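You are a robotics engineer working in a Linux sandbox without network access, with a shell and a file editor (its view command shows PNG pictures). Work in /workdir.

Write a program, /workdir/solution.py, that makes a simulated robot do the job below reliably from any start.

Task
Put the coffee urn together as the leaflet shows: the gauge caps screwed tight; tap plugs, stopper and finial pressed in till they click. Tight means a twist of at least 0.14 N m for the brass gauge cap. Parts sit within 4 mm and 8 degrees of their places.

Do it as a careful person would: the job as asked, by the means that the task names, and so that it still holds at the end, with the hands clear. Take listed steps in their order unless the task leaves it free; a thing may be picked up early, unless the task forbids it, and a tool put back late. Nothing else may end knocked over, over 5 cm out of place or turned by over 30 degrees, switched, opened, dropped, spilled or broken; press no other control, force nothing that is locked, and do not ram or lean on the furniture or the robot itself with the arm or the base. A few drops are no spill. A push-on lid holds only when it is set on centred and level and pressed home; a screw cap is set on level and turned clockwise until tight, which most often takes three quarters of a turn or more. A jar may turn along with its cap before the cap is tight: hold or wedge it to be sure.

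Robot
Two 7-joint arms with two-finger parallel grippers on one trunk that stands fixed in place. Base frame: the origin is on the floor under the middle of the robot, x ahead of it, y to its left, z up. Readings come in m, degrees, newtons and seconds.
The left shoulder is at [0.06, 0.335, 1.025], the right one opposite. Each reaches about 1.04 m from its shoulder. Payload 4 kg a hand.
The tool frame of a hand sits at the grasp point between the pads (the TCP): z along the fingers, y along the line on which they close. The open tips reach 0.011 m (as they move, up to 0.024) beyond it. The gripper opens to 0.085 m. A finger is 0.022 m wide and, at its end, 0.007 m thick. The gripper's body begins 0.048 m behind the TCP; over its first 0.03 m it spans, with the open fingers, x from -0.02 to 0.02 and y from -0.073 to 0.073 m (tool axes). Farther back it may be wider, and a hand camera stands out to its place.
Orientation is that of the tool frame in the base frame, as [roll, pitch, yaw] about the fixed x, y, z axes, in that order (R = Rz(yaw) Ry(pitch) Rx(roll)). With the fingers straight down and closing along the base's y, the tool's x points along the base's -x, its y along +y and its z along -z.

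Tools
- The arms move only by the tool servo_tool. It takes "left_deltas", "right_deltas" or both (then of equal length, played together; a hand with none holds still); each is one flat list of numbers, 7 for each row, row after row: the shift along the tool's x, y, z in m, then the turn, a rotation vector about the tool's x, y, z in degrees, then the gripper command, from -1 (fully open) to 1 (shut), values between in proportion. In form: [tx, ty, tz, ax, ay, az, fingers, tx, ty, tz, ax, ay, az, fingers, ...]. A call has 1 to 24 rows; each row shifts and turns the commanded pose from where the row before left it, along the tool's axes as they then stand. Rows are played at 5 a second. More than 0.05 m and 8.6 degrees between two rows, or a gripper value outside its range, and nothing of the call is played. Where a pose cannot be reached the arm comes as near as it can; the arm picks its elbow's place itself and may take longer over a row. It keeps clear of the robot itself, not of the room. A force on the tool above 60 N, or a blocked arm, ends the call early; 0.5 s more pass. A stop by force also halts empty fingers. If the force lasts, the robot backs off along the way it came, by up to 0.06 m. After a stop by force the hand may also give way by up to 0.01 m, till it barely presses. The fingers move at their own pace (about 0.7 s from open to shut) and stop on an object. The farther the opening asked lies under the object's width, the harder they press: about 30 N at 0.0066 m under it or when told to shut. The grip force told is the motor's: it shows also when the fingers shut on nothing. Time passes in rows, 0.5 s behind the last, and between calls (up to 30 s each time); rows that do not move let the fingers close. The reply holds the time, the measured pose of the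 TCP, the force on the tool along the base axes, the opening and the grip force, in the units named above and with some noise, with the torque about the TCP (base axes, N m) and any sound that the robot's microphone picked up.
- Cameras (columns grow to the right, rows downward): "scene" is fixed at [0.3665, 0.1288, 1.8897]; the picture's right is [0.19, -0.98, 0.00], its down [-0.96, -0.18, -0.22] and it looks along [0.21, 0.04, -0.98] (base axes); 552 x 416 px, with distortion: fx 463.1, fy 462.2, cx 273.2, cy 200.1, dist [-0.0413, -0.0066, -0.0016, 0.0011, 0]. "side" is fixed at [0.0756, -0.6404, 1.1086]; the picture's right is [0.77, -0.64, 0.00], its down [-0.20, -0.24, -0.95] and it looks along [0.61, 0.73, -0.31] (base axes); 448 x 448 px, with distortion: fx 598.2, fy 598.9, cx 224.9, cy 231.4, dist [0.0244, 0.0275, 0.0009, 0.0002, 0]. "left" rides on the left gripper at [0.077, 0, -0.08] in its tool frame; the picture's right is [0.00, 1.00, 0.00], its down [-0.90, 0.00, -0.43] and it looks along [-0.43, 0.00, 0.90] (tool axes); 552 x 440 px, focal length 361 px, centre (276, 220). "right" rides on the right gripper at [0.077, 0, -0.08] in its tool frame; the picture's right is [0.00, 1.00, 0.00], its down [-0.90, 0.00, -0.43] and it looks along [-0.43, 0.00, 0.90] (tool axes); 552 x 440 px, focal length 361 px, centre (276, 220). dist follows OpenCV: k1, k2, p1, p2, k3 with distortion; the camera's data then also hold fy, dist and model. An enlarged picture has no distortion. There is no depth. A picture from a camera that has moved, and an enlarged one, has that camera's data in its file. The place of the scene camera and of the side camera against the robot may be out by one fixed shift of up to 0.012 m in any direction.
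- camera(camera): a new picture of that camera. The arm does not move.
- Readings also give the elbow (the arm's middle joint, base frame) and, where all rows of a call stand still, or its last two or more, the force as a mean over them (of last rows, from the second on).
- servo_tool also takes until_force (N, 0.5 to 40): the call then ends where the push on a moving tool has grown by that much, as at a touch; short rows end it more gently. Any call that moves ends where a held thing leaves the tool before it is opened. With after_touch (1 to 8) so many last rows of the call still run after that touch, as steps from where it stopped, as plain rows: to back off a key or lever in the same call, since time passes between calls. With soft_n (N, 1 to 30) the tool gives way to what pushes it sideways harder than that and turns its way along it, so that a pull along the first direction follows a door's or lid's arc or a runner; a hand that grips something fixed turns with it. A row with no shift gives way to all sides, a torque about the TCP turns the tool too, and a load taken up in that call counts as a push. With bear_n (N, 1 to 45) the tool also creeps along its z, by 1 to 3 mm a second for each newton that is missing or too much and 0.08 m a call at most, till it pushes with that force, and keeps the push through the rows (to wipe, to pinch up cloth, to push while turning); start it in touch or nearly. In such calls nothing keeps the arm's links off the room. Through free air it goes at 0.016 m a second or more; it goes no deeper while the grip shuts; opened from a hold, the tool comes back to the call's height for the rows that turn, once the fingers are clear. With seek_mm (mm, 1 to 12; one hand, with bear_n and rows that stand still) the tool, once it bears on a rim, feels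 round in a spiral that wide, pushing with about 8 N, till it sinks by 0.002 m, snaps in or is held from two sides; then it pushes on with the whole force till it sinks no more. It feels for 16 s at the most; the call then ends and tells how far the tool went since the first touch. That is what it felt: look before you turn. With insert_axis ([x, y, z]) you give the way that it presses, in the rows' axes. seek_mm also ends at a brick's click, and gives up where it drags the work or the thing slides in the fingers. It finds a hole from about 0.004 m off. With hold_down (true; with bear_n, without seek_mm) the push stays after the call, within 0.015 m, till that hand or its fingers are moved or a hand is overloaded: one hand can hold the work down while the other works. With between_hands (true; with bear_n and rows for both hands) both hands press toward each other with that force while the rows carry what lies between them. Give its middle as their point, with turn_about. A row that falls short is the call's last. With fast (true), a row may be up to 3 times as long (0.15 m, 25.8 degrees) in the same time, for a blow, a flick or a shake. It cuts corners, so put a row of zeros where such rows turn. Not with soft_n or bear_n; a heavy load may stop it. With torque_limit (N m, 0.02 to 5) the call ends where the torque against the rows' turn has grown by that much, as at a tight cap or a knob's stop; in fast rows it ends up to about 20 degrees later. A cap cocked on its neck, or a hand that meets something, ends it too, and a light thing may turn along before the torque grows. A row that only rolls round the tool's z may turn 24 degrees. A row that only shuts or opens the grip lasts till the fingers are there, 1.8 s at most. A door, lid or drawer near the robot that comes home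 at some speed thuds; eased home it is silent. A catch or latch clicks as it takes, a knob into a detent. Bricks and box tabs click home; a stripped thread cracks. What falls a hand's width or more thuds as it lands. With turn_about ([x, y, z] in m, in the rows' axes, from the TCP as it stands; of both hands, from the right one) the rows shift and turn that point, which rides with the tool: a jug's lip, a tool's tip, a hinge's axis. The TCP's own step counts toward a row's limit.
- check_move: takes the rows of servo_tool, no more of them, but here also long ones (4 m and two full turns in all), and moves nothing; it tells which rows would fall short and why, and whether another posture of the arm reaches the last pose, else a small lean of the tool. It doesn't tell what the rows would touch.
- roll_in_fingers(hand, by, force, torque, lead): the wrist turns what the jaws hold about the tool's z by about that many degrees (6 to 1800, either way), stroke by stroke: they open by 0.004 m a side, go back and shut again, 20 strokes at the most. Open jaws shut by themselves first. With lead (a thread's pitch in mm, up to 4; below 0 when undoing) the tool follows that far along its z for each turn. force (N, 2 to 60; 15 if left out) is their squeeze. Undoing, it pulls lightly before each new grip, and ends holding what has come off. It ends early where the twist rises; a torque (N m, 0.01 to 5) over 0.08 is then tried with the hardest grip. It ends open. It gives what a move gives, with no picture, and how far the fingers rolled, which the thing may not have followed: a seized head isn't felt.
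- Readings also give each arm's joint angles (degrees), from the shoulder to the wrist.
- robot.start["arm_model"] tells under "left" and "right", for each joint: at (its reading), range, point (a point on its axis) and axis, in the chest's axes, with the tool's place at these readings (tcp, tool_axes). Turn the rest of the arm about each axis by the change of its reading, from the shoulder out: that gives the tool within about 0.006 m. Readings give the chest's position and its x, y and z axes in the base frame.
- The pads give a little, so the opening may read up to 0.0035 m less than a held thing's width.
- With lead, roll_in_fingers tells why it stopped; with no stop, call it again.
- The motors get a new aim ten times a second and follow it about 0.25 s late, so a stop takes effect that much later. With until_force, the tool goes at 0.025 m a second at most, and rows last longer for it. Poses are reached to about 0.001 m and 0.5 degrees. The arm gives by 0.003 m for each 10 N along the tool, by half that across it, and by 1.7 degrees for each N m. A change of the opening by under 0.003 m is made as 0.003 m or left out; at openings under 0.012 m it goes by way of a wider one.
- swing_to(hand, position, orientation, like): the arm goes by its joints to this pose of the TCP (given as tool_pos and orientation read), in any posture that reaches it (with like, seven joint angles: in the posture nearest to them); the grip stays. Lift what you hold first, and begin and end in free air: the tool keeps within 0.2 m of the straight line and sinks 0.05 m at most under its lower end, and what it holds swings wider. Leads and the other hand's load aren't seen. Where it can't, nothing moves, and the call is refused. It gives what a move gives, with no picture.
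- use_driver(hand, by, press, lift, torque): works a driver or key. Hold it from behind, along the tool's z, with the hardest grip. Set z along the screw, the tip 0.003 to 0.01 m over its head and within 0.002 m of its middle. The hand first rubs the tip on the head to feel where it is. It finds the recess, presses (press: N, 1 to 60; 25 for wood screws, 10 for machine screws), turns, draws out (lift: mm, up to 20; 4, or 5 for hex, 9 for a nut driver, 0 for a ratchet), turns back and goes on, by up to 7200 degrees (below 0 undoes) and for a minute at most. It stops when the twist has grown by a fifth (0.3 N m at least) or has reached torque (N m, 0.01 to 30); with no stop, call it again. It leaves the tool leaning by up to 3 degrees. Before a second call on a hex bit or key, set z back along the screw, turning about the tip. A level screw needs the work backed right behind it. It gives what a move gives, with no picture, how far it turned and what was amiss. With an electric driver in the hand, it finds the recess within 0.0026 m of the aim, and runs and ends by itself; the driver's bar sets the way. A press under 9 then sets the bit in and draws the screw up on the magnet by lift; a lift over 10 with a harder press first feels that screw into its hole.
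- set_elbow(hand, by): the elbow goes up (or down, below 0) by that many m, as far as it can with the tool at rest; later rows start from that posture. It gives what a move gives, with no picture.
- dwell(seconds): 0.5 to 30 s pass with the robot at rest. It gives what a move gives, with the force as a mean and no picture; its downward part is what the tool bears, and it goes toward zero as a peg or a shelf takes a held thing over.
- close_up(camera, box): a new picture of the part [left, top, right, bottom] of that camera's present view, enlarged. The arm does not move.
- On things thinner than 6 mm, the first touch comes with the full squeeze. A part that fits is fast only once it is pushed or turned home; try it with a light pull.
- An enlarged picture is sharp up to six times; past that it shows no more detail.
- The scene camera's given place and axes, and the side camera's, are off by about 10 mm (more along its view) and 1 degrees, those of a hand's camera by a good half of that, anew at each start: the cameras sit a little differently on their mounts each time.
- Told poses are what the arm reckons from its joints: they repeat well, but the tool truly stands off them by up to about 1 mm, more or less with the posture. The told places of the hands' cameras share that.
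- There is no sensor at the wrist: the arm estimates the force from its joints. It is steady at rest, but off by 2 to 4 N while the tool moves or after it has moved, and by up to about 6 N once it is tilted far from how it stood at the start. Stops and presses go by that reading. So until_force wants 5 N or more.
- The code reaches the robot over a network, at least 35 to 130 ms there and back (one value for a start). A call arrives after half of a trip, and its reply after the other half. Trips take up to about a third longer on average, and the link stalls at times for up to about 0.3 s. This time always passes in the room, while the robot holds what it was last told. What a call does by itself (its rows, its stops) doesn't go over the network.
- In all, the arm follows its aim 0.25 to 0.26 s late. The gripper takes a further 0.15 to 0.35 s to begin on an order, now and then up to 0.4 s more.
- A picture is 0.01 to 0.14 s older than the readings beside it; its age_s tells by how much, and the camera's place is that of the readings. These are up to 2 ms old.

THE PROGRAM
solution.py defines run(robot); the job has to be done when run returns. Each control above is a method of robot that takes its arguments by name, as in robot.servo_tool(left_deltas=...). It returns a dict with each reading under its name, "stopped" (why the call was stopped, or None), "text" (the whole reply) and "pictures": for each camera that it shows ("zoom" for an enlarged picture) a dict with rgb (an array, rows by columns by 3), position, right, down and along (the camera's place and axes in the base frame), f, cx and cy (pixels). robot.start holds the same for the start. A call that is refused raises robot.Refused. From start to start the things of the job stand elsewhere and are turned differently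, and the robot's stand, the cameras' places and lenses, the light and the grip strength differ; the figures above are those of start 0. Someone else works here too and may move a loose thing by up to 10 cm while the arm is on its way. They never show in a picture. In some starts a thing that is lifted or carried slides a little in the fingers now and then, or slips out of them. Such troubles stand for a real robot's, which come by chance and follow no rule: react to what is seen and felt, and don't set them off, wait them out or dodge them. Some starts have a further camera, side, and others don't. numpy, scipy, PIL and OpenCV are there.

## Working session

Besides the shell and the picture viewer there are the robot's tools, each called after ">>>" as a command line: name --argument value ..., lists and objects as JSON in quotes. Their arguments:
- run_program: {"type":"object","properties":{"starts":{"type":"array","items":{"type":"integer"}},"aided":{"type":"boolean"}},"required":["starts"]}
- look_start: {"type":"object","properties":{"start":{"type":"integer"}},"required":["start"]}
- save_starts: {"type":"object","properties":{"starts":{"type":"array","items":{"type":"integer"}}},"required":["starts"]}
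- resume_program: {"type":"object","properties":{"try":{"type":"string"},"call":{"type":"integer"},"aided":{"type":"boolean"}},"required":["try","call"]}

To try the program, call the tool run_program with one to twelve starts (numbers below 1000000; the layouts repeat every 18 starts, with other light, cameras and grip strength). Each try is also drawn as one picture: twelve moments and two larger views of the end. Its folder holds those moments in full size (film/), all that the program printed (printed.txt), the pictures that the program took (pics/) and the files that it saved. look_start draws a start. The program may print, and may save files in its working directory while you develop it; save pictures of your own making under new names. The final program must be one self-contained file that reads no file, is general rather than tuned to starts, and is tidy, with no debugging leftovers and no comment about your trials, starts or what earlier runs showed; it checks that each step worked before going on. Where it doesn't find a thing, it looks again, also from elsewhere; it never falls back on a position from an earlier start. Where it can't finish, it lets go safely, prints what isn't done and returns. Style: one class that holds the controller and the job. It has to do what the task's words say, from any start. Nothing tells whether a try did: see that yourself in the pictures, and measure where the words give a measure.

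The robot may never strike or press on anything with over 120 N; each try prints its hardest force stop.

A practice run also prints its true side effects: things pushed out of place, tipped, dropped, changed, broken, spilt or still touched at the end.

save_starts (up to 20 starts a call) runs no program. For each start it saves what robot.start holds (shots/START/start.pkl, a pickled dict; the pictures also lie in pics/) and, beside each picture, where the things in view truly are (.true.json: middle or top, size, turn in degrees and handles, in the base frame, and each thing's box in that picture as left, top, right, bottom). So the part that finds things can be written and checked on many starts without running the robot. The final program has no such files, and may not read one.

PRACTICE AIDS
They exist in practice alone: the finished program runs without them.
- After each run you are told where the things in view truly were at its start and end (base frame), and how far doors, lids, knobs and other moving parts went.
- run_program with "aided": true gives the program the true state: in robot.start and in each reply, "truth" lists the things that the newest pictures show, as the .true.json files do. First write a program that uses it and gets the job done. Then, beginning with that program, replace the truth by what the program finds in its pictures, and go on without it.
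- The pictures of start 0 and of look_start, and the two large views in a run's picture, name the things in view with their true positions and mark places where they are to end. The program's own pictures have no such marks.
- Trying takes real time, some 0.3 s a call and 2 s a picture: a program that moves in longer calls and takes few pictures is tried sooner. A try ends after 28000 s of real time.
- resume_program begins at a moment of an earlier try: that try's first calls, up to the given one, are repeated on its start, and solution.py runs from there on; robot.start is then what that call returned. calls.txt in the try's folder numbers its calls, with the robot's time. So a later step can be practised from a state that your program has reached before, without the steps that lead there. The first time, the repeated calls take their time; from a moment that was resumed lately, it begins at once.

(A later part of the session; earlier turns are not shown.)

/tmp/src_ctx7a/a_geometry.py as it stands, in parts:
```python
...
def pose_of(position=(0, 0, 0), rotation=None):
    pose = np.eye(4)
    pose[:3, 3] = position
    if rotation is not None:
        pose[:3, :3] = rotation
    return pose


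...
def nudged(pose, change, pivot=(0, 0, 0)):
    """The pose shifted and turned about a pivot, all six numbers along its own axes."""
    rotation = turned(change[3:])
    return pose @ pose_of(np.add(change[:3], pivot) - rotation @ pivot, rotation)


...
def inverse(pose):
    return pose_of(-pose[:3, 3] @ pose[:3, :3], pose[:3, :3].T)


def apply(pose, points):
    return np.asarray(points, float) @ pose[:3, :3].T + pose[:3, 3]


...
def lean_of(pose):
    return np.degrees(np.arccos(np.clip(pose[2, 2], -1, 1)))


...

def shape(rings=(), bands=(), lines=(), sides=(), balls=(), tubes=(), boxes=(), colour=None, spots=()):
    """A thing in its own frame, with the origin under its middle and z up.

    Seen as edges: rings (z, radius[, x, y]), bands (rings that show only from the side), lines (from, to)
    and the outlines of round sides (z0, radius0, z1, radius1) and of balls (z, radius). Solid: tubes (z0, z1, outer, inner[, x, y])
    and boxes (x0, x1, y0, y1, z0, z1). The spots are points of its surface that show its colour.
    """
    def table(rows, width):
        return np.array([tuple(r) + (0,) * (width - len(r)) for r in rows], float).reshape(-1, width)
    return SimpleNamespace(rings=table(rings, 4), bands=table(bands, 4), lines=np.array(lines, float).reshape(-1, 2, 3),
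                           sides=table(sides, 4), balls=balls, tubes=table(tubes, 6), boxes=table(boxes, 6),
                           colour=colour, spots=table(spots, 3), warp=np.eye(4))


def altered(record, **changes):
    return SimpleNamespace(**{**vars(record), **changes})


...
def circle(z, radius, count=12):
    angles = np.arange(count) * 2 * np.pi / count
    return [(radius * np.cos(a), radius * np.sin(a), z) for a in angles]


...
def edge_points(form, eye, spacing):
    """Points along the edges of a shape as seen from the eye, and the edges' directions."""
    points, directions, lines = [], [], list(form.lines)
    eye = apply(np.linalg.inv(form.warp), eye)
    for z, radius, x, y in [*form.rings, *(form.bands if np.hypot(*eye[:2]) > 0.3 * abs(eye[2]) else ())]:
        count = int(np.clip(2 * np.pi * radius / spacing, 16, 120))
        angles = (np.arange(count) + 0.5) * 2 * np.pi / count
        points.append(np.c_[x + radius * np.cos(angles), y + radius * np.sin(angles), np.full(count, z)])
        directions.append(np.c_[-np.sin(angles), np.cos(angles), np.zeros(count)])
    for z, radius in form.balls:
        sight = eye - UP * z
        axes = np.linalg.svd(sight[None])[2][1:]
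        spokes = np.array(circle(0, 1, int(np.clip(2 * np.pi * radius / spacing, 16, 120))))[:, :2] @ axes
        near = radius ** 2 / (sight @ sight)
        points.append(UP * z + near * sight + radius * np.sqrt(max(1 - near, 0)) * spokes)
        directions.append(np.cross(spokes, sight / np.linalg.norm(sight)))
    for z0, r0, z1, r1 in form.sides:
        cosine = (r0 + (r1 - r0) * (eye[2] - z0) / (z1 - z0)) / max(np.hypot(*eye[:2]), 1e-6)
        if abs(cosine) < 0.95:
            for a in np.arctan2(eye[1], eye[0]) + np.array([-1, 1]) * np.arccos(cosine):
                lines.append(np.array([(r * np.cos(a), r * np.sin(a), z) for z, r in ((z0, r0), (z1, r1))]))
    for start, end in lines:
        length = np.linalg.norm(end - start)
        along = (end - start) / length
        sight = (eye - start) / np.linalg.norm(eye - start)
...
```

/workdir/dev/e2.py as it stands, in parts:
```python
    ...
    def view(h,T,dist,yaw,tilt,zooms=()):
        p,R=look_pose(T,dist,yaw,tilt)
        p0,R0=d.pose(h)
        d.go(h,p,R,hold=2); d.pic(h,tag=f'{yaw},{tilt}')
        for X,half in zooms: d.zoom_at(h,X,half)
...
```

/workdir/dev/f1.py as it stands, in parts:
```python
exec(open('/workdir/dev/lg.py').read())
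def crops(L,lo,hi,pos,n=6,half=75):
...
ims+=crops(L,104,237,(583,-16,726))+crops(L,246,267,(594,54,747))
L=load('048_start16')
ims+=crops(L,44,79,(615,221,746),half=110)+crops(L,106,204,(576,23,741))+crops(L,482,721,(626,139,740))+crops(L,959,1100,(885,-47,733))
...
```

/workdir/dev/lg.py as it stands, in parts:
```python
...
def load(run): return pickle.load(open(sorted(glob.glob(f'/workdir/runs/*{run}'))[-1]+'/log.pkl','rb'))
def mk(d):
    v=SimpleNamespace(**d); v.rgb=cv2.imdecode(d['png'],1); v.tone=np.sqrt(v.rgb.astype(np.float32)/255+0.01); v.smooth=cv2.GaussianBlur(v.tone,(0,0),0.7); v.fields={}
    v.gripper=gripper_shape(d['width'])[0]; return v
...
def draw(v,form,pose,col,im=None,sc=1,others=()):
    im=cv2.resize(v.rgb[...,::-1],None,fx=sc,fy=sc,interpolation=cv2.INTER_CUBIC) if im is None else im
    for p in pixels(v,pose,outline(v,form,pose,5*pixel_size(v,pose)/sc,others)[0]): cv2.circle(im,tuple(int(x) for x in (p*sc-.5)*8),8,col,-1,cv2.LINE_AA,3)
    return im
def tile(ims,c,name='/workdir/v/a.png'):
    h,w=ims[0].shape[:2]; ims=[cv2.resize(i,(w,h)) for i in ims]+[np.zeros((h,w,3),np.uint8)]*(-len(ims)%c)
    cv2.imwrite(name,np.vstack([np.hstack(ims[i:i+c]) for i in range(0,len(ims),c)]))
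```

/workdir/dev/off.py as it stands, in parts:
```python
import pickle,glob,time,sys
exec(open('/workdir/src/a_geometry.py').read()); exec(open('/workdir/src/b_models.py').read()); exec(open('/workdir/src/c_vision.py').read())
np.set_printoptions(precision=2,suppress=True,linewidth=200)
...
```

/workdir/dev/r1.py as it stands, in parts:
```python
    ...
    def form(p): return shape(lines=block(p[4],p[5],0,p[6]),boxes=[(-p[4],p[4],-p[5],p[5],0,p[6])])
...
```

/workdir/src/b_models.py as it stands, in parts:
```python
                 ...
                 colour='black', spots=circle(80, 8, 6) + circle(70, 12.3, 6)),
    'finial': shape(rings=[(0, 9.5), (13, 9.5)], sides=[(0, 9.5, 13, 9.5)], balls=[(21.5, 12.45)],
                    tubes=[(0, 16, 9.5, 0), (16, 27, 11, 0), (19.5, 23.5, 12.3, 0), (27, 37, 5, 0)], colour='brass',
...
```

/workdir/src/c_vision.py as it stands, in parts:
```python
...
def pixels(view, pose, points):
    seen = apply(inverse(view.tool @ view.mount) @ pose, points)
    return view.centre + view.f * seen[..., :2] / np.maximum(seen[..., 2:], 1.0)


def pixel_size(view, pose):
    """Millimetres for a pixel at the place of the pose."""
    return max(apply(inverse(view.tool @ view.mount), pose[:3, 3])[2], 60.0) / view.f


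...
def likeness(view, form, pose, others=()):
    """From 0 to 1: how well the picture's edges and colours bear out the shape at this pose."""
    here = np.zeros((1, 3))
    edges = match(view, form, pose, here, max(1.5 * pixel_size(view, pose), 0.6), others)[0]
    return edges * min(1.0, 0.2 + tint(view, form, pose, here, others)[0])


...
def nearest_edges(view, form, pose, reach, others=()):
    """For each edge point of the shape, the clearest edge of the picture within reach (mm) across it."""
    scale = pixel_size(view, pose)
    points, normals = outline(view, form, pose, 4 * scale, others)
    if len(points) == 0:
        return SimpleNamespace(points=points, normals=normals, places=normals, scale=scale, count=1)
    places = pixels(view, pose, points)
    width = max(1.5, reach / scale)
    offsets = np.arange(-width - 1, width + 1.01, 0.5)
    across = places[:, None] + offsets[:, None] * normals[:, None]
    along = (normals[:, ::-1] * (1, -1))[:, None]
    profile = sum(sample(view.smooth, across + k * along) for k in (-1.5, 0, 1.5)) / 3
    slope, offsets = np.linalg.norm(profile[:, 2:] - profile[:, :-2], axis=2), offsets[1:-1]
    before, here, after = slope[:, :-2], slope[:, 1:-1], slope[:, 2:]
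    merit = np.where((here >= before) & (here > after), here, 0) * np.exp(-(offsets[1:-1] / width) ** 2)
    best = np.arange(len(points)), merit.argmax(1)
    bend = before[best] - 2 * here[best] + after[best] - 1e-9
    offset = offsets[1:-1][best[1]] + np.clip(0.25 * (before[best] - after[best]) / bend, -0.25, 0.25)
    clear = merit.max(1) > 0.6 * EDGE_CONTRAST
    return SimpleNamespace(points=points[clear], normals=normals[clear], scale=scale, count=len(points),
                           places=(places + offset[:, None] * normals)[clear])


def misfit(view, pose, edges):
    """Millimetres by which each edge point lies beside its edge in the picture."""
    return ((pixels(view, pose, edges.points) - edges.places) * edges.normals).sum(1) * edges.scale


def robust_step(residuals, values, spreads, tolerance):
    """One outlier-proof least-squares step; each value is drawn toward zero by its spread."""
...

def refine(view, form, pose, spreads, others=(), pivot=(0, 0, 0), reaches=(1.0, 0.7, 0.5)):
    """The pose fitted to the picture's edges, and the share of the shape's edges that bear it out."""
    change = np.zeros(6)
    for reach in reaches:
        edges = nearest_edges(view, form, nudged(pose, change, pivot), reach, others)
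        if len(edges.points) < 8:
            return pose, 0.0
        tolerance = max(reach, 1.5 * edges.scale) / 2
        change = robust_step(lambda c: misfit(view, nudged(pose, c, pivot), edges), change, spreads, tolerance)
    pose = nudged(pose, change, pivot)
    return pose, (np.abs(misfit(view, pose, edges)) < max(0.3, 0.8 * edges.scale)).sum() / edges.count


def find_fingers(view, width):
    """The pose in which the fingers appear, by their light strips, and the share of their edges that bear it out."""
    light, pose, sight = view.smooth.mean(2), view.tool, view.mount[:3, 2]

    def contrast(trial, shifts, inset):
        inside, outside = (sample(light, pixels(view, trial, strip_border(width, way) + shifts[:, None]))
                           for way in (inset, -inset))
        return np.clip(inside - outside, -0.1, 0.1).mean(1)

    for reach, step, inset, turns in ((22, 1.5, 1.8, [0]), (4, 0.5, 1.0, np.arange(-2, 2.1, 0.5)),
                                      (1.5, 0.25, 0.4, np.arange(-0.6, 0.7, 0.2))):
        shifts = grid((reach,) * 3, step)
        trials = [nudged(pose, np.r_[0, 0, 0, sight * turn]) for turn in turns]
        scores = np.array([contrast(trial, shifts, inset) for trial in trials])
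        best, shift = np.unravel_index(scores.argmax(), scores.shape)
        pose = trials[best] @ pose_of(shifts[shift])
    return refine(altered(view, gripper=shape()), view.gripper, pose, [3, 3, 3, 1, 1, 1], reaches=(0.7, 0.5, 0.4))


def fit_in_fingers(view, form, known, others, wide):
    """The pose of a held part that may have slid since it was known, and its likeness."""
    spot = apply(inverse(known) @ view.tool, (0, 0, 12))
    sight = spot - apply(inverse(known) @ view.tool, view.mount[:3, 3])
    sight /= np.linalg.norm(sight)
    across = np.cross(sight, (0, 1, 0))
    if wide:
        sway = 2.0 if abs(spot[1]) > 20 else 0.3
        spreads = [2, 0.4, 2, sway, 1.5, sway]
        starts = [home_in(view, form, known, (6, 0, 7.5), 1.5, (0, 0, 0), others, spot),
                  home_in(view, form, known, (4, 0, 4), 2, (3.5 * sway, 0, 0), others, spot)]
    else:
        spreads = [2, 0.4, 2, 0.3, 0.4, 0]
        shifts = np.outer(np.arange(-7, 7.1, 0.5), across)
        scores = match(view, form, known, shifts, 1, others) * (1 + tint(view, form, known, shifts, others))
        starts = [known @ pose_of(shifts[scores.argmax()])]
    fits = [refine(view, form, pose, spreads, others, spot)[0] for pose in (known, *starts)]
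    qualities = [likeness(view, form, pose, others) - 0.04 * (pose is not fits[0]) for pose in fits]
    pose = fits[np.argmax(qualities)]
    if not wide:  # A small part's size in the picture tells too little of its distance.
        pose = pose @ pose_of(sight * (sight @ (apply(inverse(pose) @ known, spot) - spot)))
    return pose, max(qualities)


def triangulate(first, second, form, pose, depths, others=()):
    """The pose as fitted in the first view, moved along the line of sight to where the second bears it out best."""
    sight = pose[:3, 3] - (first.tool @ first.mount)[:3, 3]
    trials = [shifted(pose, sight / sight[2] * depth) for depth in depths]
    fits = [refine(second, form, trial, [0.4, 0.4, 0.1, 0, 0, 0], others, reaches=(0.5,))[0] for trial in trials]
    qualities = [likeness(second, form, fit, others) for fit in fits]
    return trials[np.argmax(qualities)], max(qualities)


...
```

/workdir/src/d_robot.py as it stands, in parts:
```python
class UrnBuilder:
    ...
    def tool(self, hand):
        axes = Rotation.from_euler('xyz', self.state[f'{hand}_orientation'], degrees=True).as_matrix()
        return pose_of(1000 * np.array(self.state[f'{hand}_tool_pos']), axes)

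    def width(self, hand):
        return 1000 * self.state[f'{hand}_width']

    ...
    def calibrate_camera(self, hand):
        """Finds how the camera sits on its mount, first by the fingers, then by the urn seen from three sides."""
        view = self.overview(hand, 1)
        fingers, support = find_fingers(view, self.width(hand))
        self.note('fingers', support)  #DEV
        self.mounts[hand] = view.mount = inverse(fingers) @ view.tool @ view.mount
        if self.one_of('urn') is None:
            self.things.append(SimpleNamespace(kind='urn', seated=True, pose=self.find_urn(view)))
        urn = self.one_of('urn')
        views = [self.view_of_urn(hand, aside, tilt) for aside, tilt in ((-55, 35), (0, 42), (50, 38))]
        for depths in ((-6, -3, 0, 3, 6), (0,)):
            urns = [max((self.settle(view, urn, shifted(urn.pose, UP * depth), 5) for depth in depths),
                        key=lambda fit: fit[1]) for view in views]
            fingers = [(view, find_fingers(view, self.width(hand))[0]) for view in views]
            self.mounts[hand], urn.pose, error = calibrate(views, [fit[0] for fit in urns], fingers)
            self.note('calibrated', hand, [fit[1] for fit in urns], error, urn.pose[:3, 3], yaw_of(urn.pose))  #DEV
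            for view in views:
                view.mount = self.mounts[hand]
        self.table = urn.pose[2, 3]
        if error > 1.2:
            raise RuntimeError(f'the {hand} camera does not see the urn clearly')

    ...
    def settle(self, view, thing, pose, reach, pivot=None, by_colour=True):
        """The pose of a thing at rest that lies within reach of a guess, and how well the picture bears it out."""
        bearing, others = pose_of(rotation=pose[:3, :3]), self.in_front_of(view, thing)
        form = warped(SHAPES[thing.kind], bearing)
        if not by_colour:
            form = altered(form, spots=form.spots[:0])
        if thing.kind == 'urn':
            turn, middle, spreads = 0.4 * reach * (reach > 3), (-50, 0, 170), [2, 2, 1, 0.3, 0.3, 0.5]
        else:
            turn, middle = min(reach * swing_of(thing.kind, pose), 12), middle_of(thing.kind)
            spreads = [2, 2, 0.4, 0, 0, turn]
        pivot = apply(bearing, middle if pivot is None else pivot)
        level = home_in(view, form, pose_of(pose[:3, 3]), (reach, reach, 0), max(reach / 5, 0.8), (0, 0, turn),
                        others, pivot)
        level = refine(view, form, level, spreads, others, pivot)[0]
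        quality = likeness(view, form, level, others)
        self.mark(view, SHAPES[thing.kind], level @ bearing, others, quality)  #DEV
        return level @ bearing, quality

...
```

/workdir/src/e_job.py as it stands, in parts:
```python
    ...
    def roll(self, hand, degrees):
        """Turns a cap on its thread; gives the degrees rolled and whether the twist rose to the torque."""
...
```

View /workdir/v/a.png

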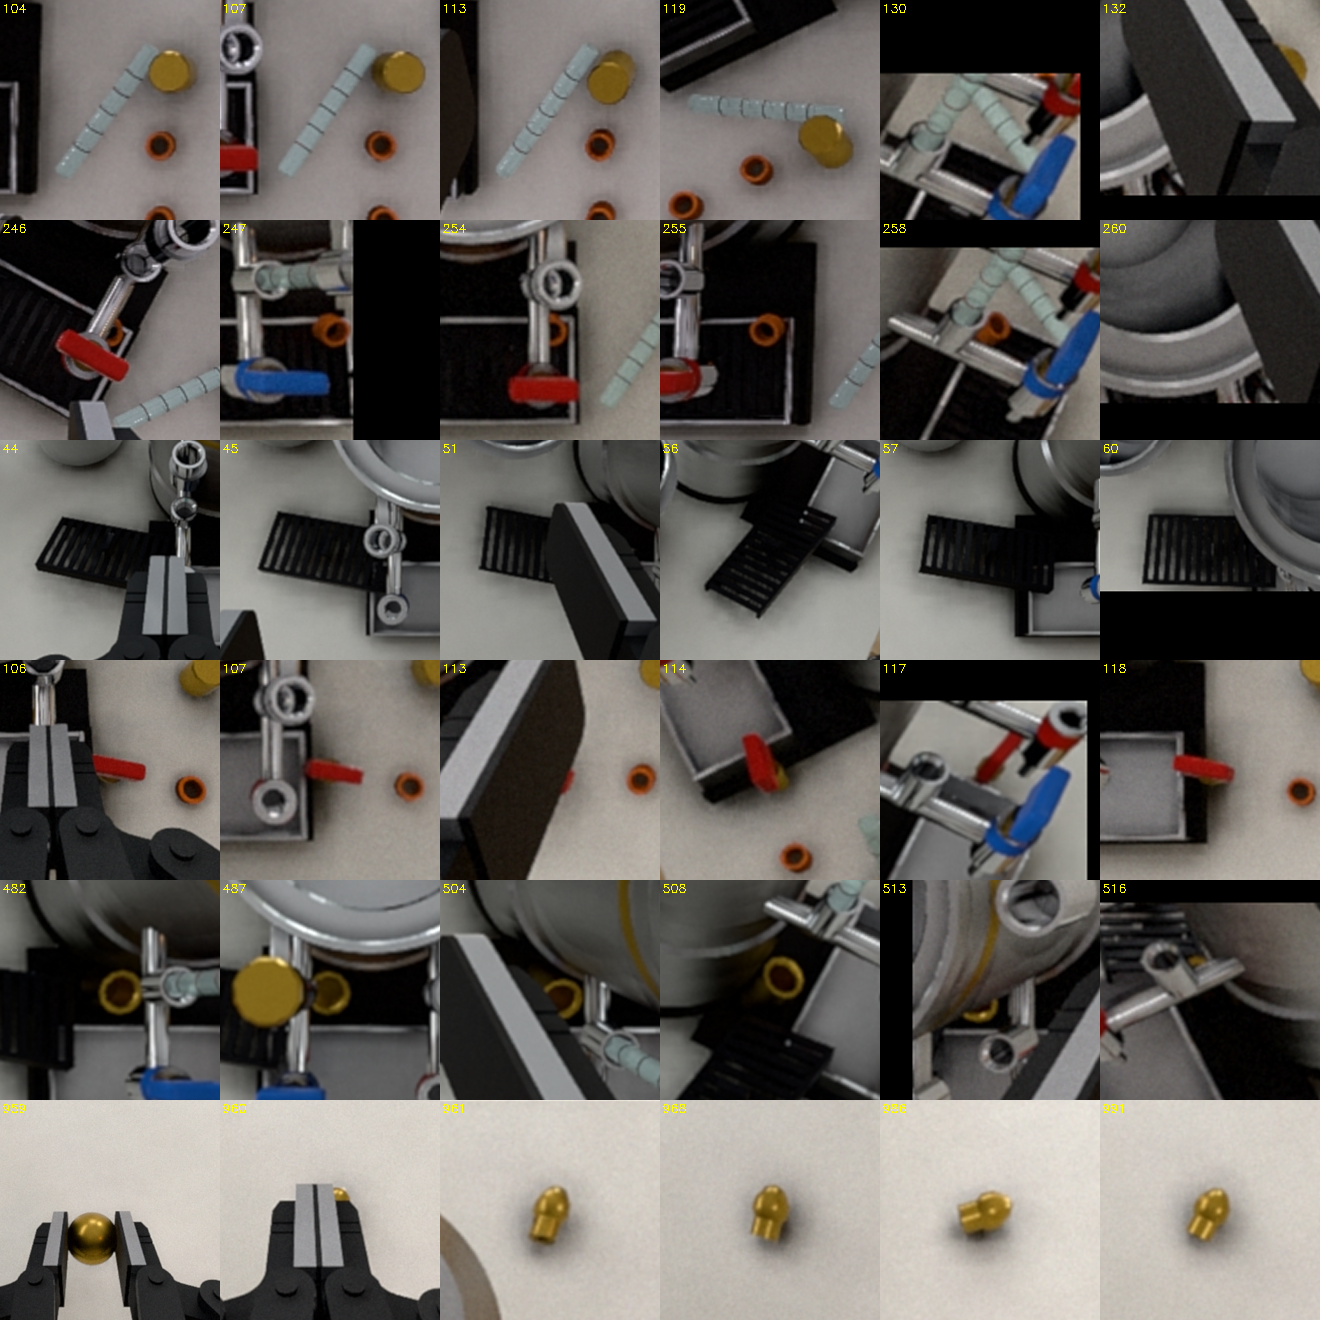

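```bash
cd /workdir && cat > dev/f2.py <<'E'
exec(open('/workdir/dev/lg.py').read())
L=load('048_start16'); ims=[]
pickle.dump([d for d in L if d['f']<400 or d['index']>959],open('/tmp/small16.pkl','wb'))
for d in L[959:]:
    if d['f']>900:
        v=mk(d); p=pixels(v,np.eye(4),np.array([885,-47,733.]))
        if (p>100).all() and (p<(450,340)).all():
            s=pixel_size(v,pose_of((885,-47,733))); h=30/s; M=np.array([[210/h,0,210-p[0]*210/h],[0,210/h,210-p[1]*210/h]])
            im=v.rgb[...,::-1].copy()
            for kind,pose,q,px in d['marks'][:1]:
                for u in px: cv2.circle(im,(int(u[0]),int(u[1])),0,(255,0,255),-1)
            c=cv2.warpAffine(im,M,(420,420),flags=cv2.INTER_CUBIC); cv2.putText(c,f"{d['index']} "+' '.join(f'{m[0][:3]}{lean_of(m[1]):.0f}:{m[2]:.2f}' for m in d['marks']),(2,12),0,.4,(0,0,255)); ims.append(c)
tile(ims[:3],3)
E
python3 dev/f2.py
```

```text
(no output)
```

View /workdir/v/a.png

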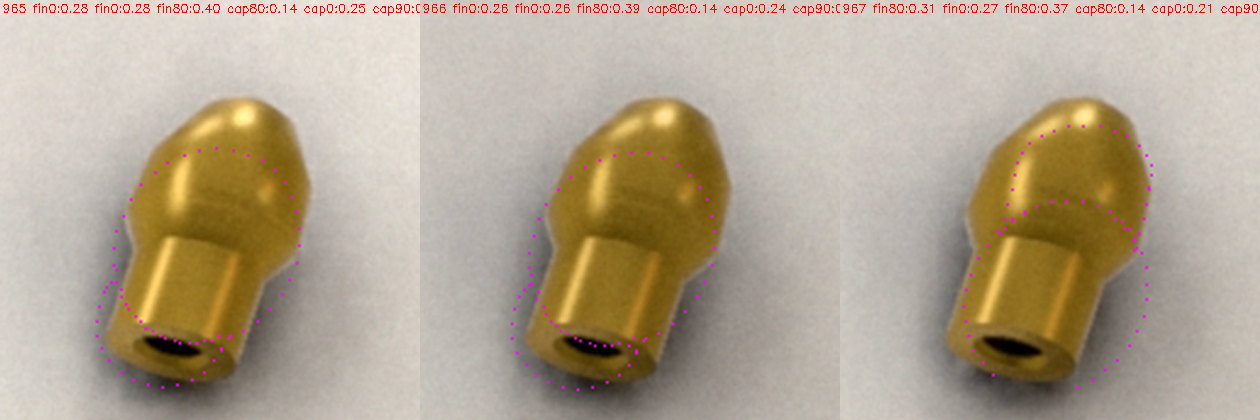

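```bash
cd /workdir && python3 - <<'E'
def sub(path, old, new, cnt=1):
    s=open(path).read(); assert s.count(old)>=1,(path,old); open(path,'w').write(s.replace(old,new) if cnt==0 else s.replace(old,new,cnt))
A,B,C,D,E='src/a_geometry.py','src/b_models.py','src/c_vision.py','src/d_robot.py','src/e_job.py'
sub(A,"sides=(), balls=(), tubes=()","sides=(), dome=(), tubes=()")
sub(A,'''    Seen as edges: rings (z, radius[, x, y]), bands (rings that show only from the side), lines (from, to)
    and the outlines of round sides (z0, radius0, z1, radius1) and of balls (z, radius). Solid: tubes (z0, z1, outer, inner[, x, y])
    and boxes (x0, x1, y0, y1, z0, z1). The spots are points of its surface that show its colour.
''','''    Seen as edges: rings (z, radius[, x, y]), bands (rings that show only from the side), lines (from, to), and
    the outlines of round sides (z0, radius0, z1, radius1) and of a smooth dome through rings (z, radius).
    Solid: tubes (z0, z1, outer, inner[, x, y]) and boxes (x0, x1, y0, y1, z0, z1).
    The spots are points of its surface that show its colour.
''')
sub(A,"sides=table(sides, 4), balls=balls, tubes=table(tubes, 6), boxes=table(boxes, 6),\n                           colour=colour,","sides=table(sides, 4), dome=table([p for ring in dome for p in circle(*ring, 20)], 3),\n                           tubes=table(tubes, 6), boxes=table(boxes, 6), colour=colour,")
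s=open(A).read(); a=s.index("    for z, radius in form.balls:"); b=s.index("    for z0, r0, z1, r1 in form.sides:")
s=s[:a]+'''    if len(form.dome):
        rays = (form.dome - eye) @ np.linalg.svd(eye[None])[2].T
        hull = cv2.convexHull((1000 * rays[:, 1:] / rays[:, :1]).astype(np.float32), returnPoints=False)[:, 0]
        lines += zip(form.dome[hull], form.dome[np.roll(hull, 1)])
'''+s[b:]; open(A,'w').write(s)
s=open(B).read(); a=s.index("    'finial': shape("); b=s.index("}\nCOUNTS")
s=s[:a]+'''    'finial': shape(rings=[(0, 9.5), (0, 4.5), (14, 9.5)], sides=[(0, 9.5, 14, 9.5)],
                    dome=[(14, 9.5), (18.5, 12.4), (26, 11.5), (35, 5), (37, 1)],
                    tubes=[(0, 17, 9.5, 0), (17, 26, 11.3, 0), (18, 20, 12, 0), (26, 31, 7.5, 0), (31, 36, 3, 0)],
                    colour='brass', spots=circle(29, 9) + circle(7, 9.5)),
'''+s[b:]; open(B,'w').write(s)
sub(C,'''def refine(view, form, pose, spreads, others=(), pivot=(0, 0, 0), reaches=(1.0, 0.7, 0.5)):
    """The pose fitted to the picture's edges, and the share of the shape's edges that bear it out."""
    change = np.zeros(6)
    for reach in reaches:
        edges = nearest_edges(view, form, nudged(pose, change, pivot), reach, others)
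        if len(edges.points) < 8:
            return pose, 0.0
        tolerance = max(reach, 1.5 * edges.scale) / 2
        change = robust_step(lambda c: misfit(view, nudged(pose, c, pivot), edges), change, spreads, tolerance)
    pose = nudged(pose, change, pivot)
    return pose, (np.abs(misfit(view, pose, edges)) < max(0.3, 0.8 * edges.scale)).sum() / edges.count
''','''def refine(views, form, pose, spreads, others=(), pivot=(0, 0, 0), reaches=(1.0, 0.7, 0.5)):
    """The pose fitted to the edges in the pictures; the spreads tell how freely it may shift and turn."""
    def misfits(change):
        return np.concatenate([misfit(view, nudged(pose, change, pivot), own) for view, own in zip(views, edges)])

    change = np.zeros(6)
    for reach in reaches:
        edges = [nearest_edges(view, form, nudged(pose, change, pivot), reach, others) for view in views]
        if sum(len(own.points) for own in edges) < 8:
            return pose
        change = robust_step(misfits, change, spreads, max(reach, 1.5 * edges[0].scale) / 2)
    return nudged(pose, change, pivot)
''')
sub(C,"places=normals, scale=scale, count=1)","places=normals, scale=scale)")
sub(C,"scale=scale, count=len(points),\n","scale=scale,\n")
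sub(C,'''    """The pose in which the fingers appear, by their light strips, and the share of their edges that bear it out."""''','''    """The pose in which the fingers appear, by their light strips."""''')
sub(C,"refine(altered(view, gripper=shape()), view.gripper,","refine([altered(view, gripper=shape())], view.gripper,")
sub(C,"refine(view, form, pose, spreads, others, spot)[0] for","refine([view], form, pose, spreads, others, spot) for")
sub(C,"refine(second, form, trial, [0.4, 0.4, 0.1, 0, 0, 0], others, reaches=(0.5,))[0]","refine([second], form, trial, [0.4, 0.4, 0.1, 0, 0, 0], others, reaches=(0.5,))")
sub(D,"refine(view, form, level, spreads, others, pivot)[0]","refine([view], form, level, spreads, others, pivot)")
sub(D,'''        fingers, support = find_fingers(view, self.width(hand))
        self.note('fingers', support)  #DEV
        self.mounts[hand] = view.mount = inverse(fingers) @ view.tool @ view.mount
''','''        self.mounts[hand] = view.mount = inverse(find_fingers(view, self.width(hand))) @ view.tool @ view.mount
''')
sub(D,"find_fingers(view, self.width(hand))[0])","find_fingers(view, self.width(hand)))")
E
cat > dev/f3.py <<'E'
exec(open('/workdir/dev/lg.py').read())
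S=pickle.load(open('/tmp/small16.pkl','rb')); cases=[]; P=np.array([885,-47,733.])
lying=[]
for d in S:
    if d['index']>959 and d['f']>900:
        for k,pose,q,px in d['marks']:
            if k=='finial' and lean_of(pose)>70 and q>.33 and np.linalg.norm(apply(pose,(0,0,18.5))-P)<4 and all(np.linalg.norm(d['tool'][:3,3]-v.tool[:3,3])>20 for v,_ in lying): lying.append((mk(d),pose))
del S
for run in('047_start0','047_start15','047_start16'):
    L=load(run)
    for d in L:
        m=[m for m in d['marks'] if m[0]=='finial' and m[2]>.5]
        if m: cases.append((mk(d),m[0][1],m[0][2]))
print(len(lying),len(cases))
def F(p):
    return shape(rings=[(0,p[0]),(0,4.5),(p[1],p[0])],sides=[(0,p[0],p[1],p[0])],dome=[(p[1],p[0]),(p[2],p[3]),(p[4],p[5]),(p[6],p[7]),(37,p[8])],
      tubes=[(0,17,9.3,0),(17,25,10.8,0),(26,31,7,0),(31,36,3,0)],colour='brass',spots=circle(29,9)+circle(7,9.5))
def score(p,show=False):
    f=F(p); a=[likeness(v,f,refine([v],f,pose,[1,1,1,2,2,0],pivot=(0,0,18),reaches=(1.5,1,.6))) for v,pose in lying]
    b=[likeness(v,f,refine([v],f,pose,[.5,.5,.1,0,0,0],reaches=(.7,))) for v,pose,q in cases]
    if show: print(np.array(a)*100,np.array(b)*100,np.array([c[2] for c in cases])*100,sep='\n')
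    return np.mean(a)+np.mean(b)
p=np.array([9.5,14,18.5,12.4,26,11.5,35,5,1.]); best=score(p,True)
for st in(1,1,.5,.5,.25):
    for i in range(9):
        for sg in(1,-1):
            q=p.copy(); q[i]+=sg*st*(.4 if i in(0,3,5) else 1); s=score(q)
            if s>best: best,p=s,q; break
print(p.round(2).tolist(),best); score(p,True)
tile([draw(v,F(p),refine([v],F(p),pose,[1,1,1,2,2,0],pivot=(0,0,18),reaches=(1.5,1,.6)),(255,0,255)) for v,pose in lying[:3]],3)
E
time python3 dev/f3.py
```

```text
2 52
[52.5 46.4]
[70.6 71.8 66.8 70.9 67.7 71.3 69.7 68.  63.  72.7 68.3 68.3 70.6 75.2 72.9 66.1 63.6 84.4 61.7 71.4 46.9 56.2 60.6 65.9 62.5 70.4 71.5 59.  68.2 67.1 65.6 69.9 64.1 68.5 68.2 70.5 72.5 71.4 84.1
 56.3 47.4 39.  60.4 50.2 53.  57.3 79.3 71.9 60.4 64.3 77.5 56. ]
[60.9 67.4 58.7 60.4 57.1 61.6 57.1 58.9 58.8 62.1 56.4 60.1 61.9 61.1 68.7 64.2 60.7 67.4 58.1 63.2 51.1 61.8 61.3 62.4 59.4 66.9 64.6 52.5 57.6 58.4 55.8 66.4 54.8 55.9 63.6 60.  57.3 66.5 68.6
 61.2 51.2 54.1 66.3 54.2 51.3 50.1 67.4 69.8 58.4 61.3 65.  54.5]
[8.6, 11.0, 20.5, 12.1, 26.0, 11.5, 34.0, 6.0, 0.0] 1.332248054953725
[61.6 59.3]
[80.9 82.2 79.9 80.7 78.2 81.6 78.5 78.  80.  79.8 78.1 78.9 80.1 78.6 68.2 61.9 60.4 84.6 76.6 78.2 29.1 53.8 78.7 74.8 75.6 79.1 78.9 61.3 81.3 79.6 74.7 80.  77.2 78.2 79.2 79.3 76.5 69.6 84.4
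 71.7 47.7 38.4 55.8 73.4 63.9 67.6 81.8 69.5 59.7 63.5 81.8 73. ]
[60.9 67.4 58.7 60.4 57.1 61.6 57.1 58.9 58.8 62.1 56.4 60.1 61.9 61.1 68.7 64.2 60.7 67.4 58.1 63.2 51.1 61.8 61.3 62.4 59.4 66.9 64.6 52.5 57.6 58.4 55.8 66.4 54.8 55.9 63.6 60.  57.3 66.5 68.6
 61.2 51.2 54.1 66.3 54.2 51.3 50.1 67.4 69.8 58.4 61.3 65.  54.5]
real	0m43.799s
user	0m42.544s
sys	0m0.658s
```

View /workdir/v/a.png

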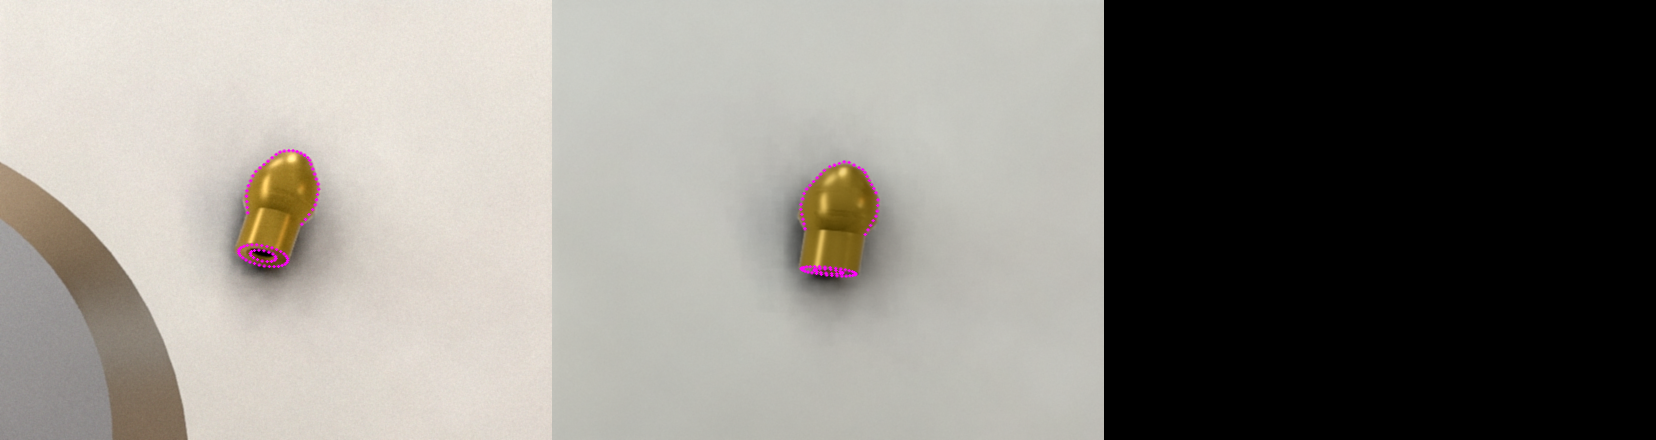

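```bash
cd /workdir && sed -i 's/tubes=\[(0,17,9.3,0),(17,25,10.8,0),(26,31,7,0),(31,36,3,0)\]/tubes=[(0,17,p[0],0),(17,p[4]-1,min(p[3],p[5])-.3,0),(25,31,7,0),(31,36,2,0)]/' dev/f3.py && python3 dev/f3.py | tail -6 | cut -c1-200
```

```text
[8.8, 12.75, 19.0, 12.2, 26.0, 11.5, 33.75, 6.0, 0.0] 1.2428677473800283
[59.6 53.5]
[74.9 77.4 71.7 73.3 71.9 74.6 72.  71.8 70.2 76.7 72.3 73.7 73.  77.8 68.7 63.1 61.1 84.7 59.8 74.6 32.5 55.5 64.8 67.3 68.7 72.6 74.1 56.6 71.8 70.8 67.2 70.9 69.1 71.2 70.7 74.1 75.4 71.  84.6
 59.  47.1 43.2 58.7 58.3 56.  60.3 81.4 70.9 60.2 63.8 81.  51.3]
[60.9 67.4 58.7 60.4 57.1 61.6 57.1 58.9 58.8 62.1 56.4 60.1 61.9 61.1 68.7 64.2 60.7 67.4 58.1 63.2 51.1 61.8 61.3 62.4 59.4 66.9 64.6 52.5 57.6 58.4 55.8 66.4 54.8 55.9 63.6 60.  57.3 66.5 68.6
 61.2 51.2 54.1 66.3 54.2 51.3 50.1 67.4 69.8 58.4 61.3 65.  54.5]
```

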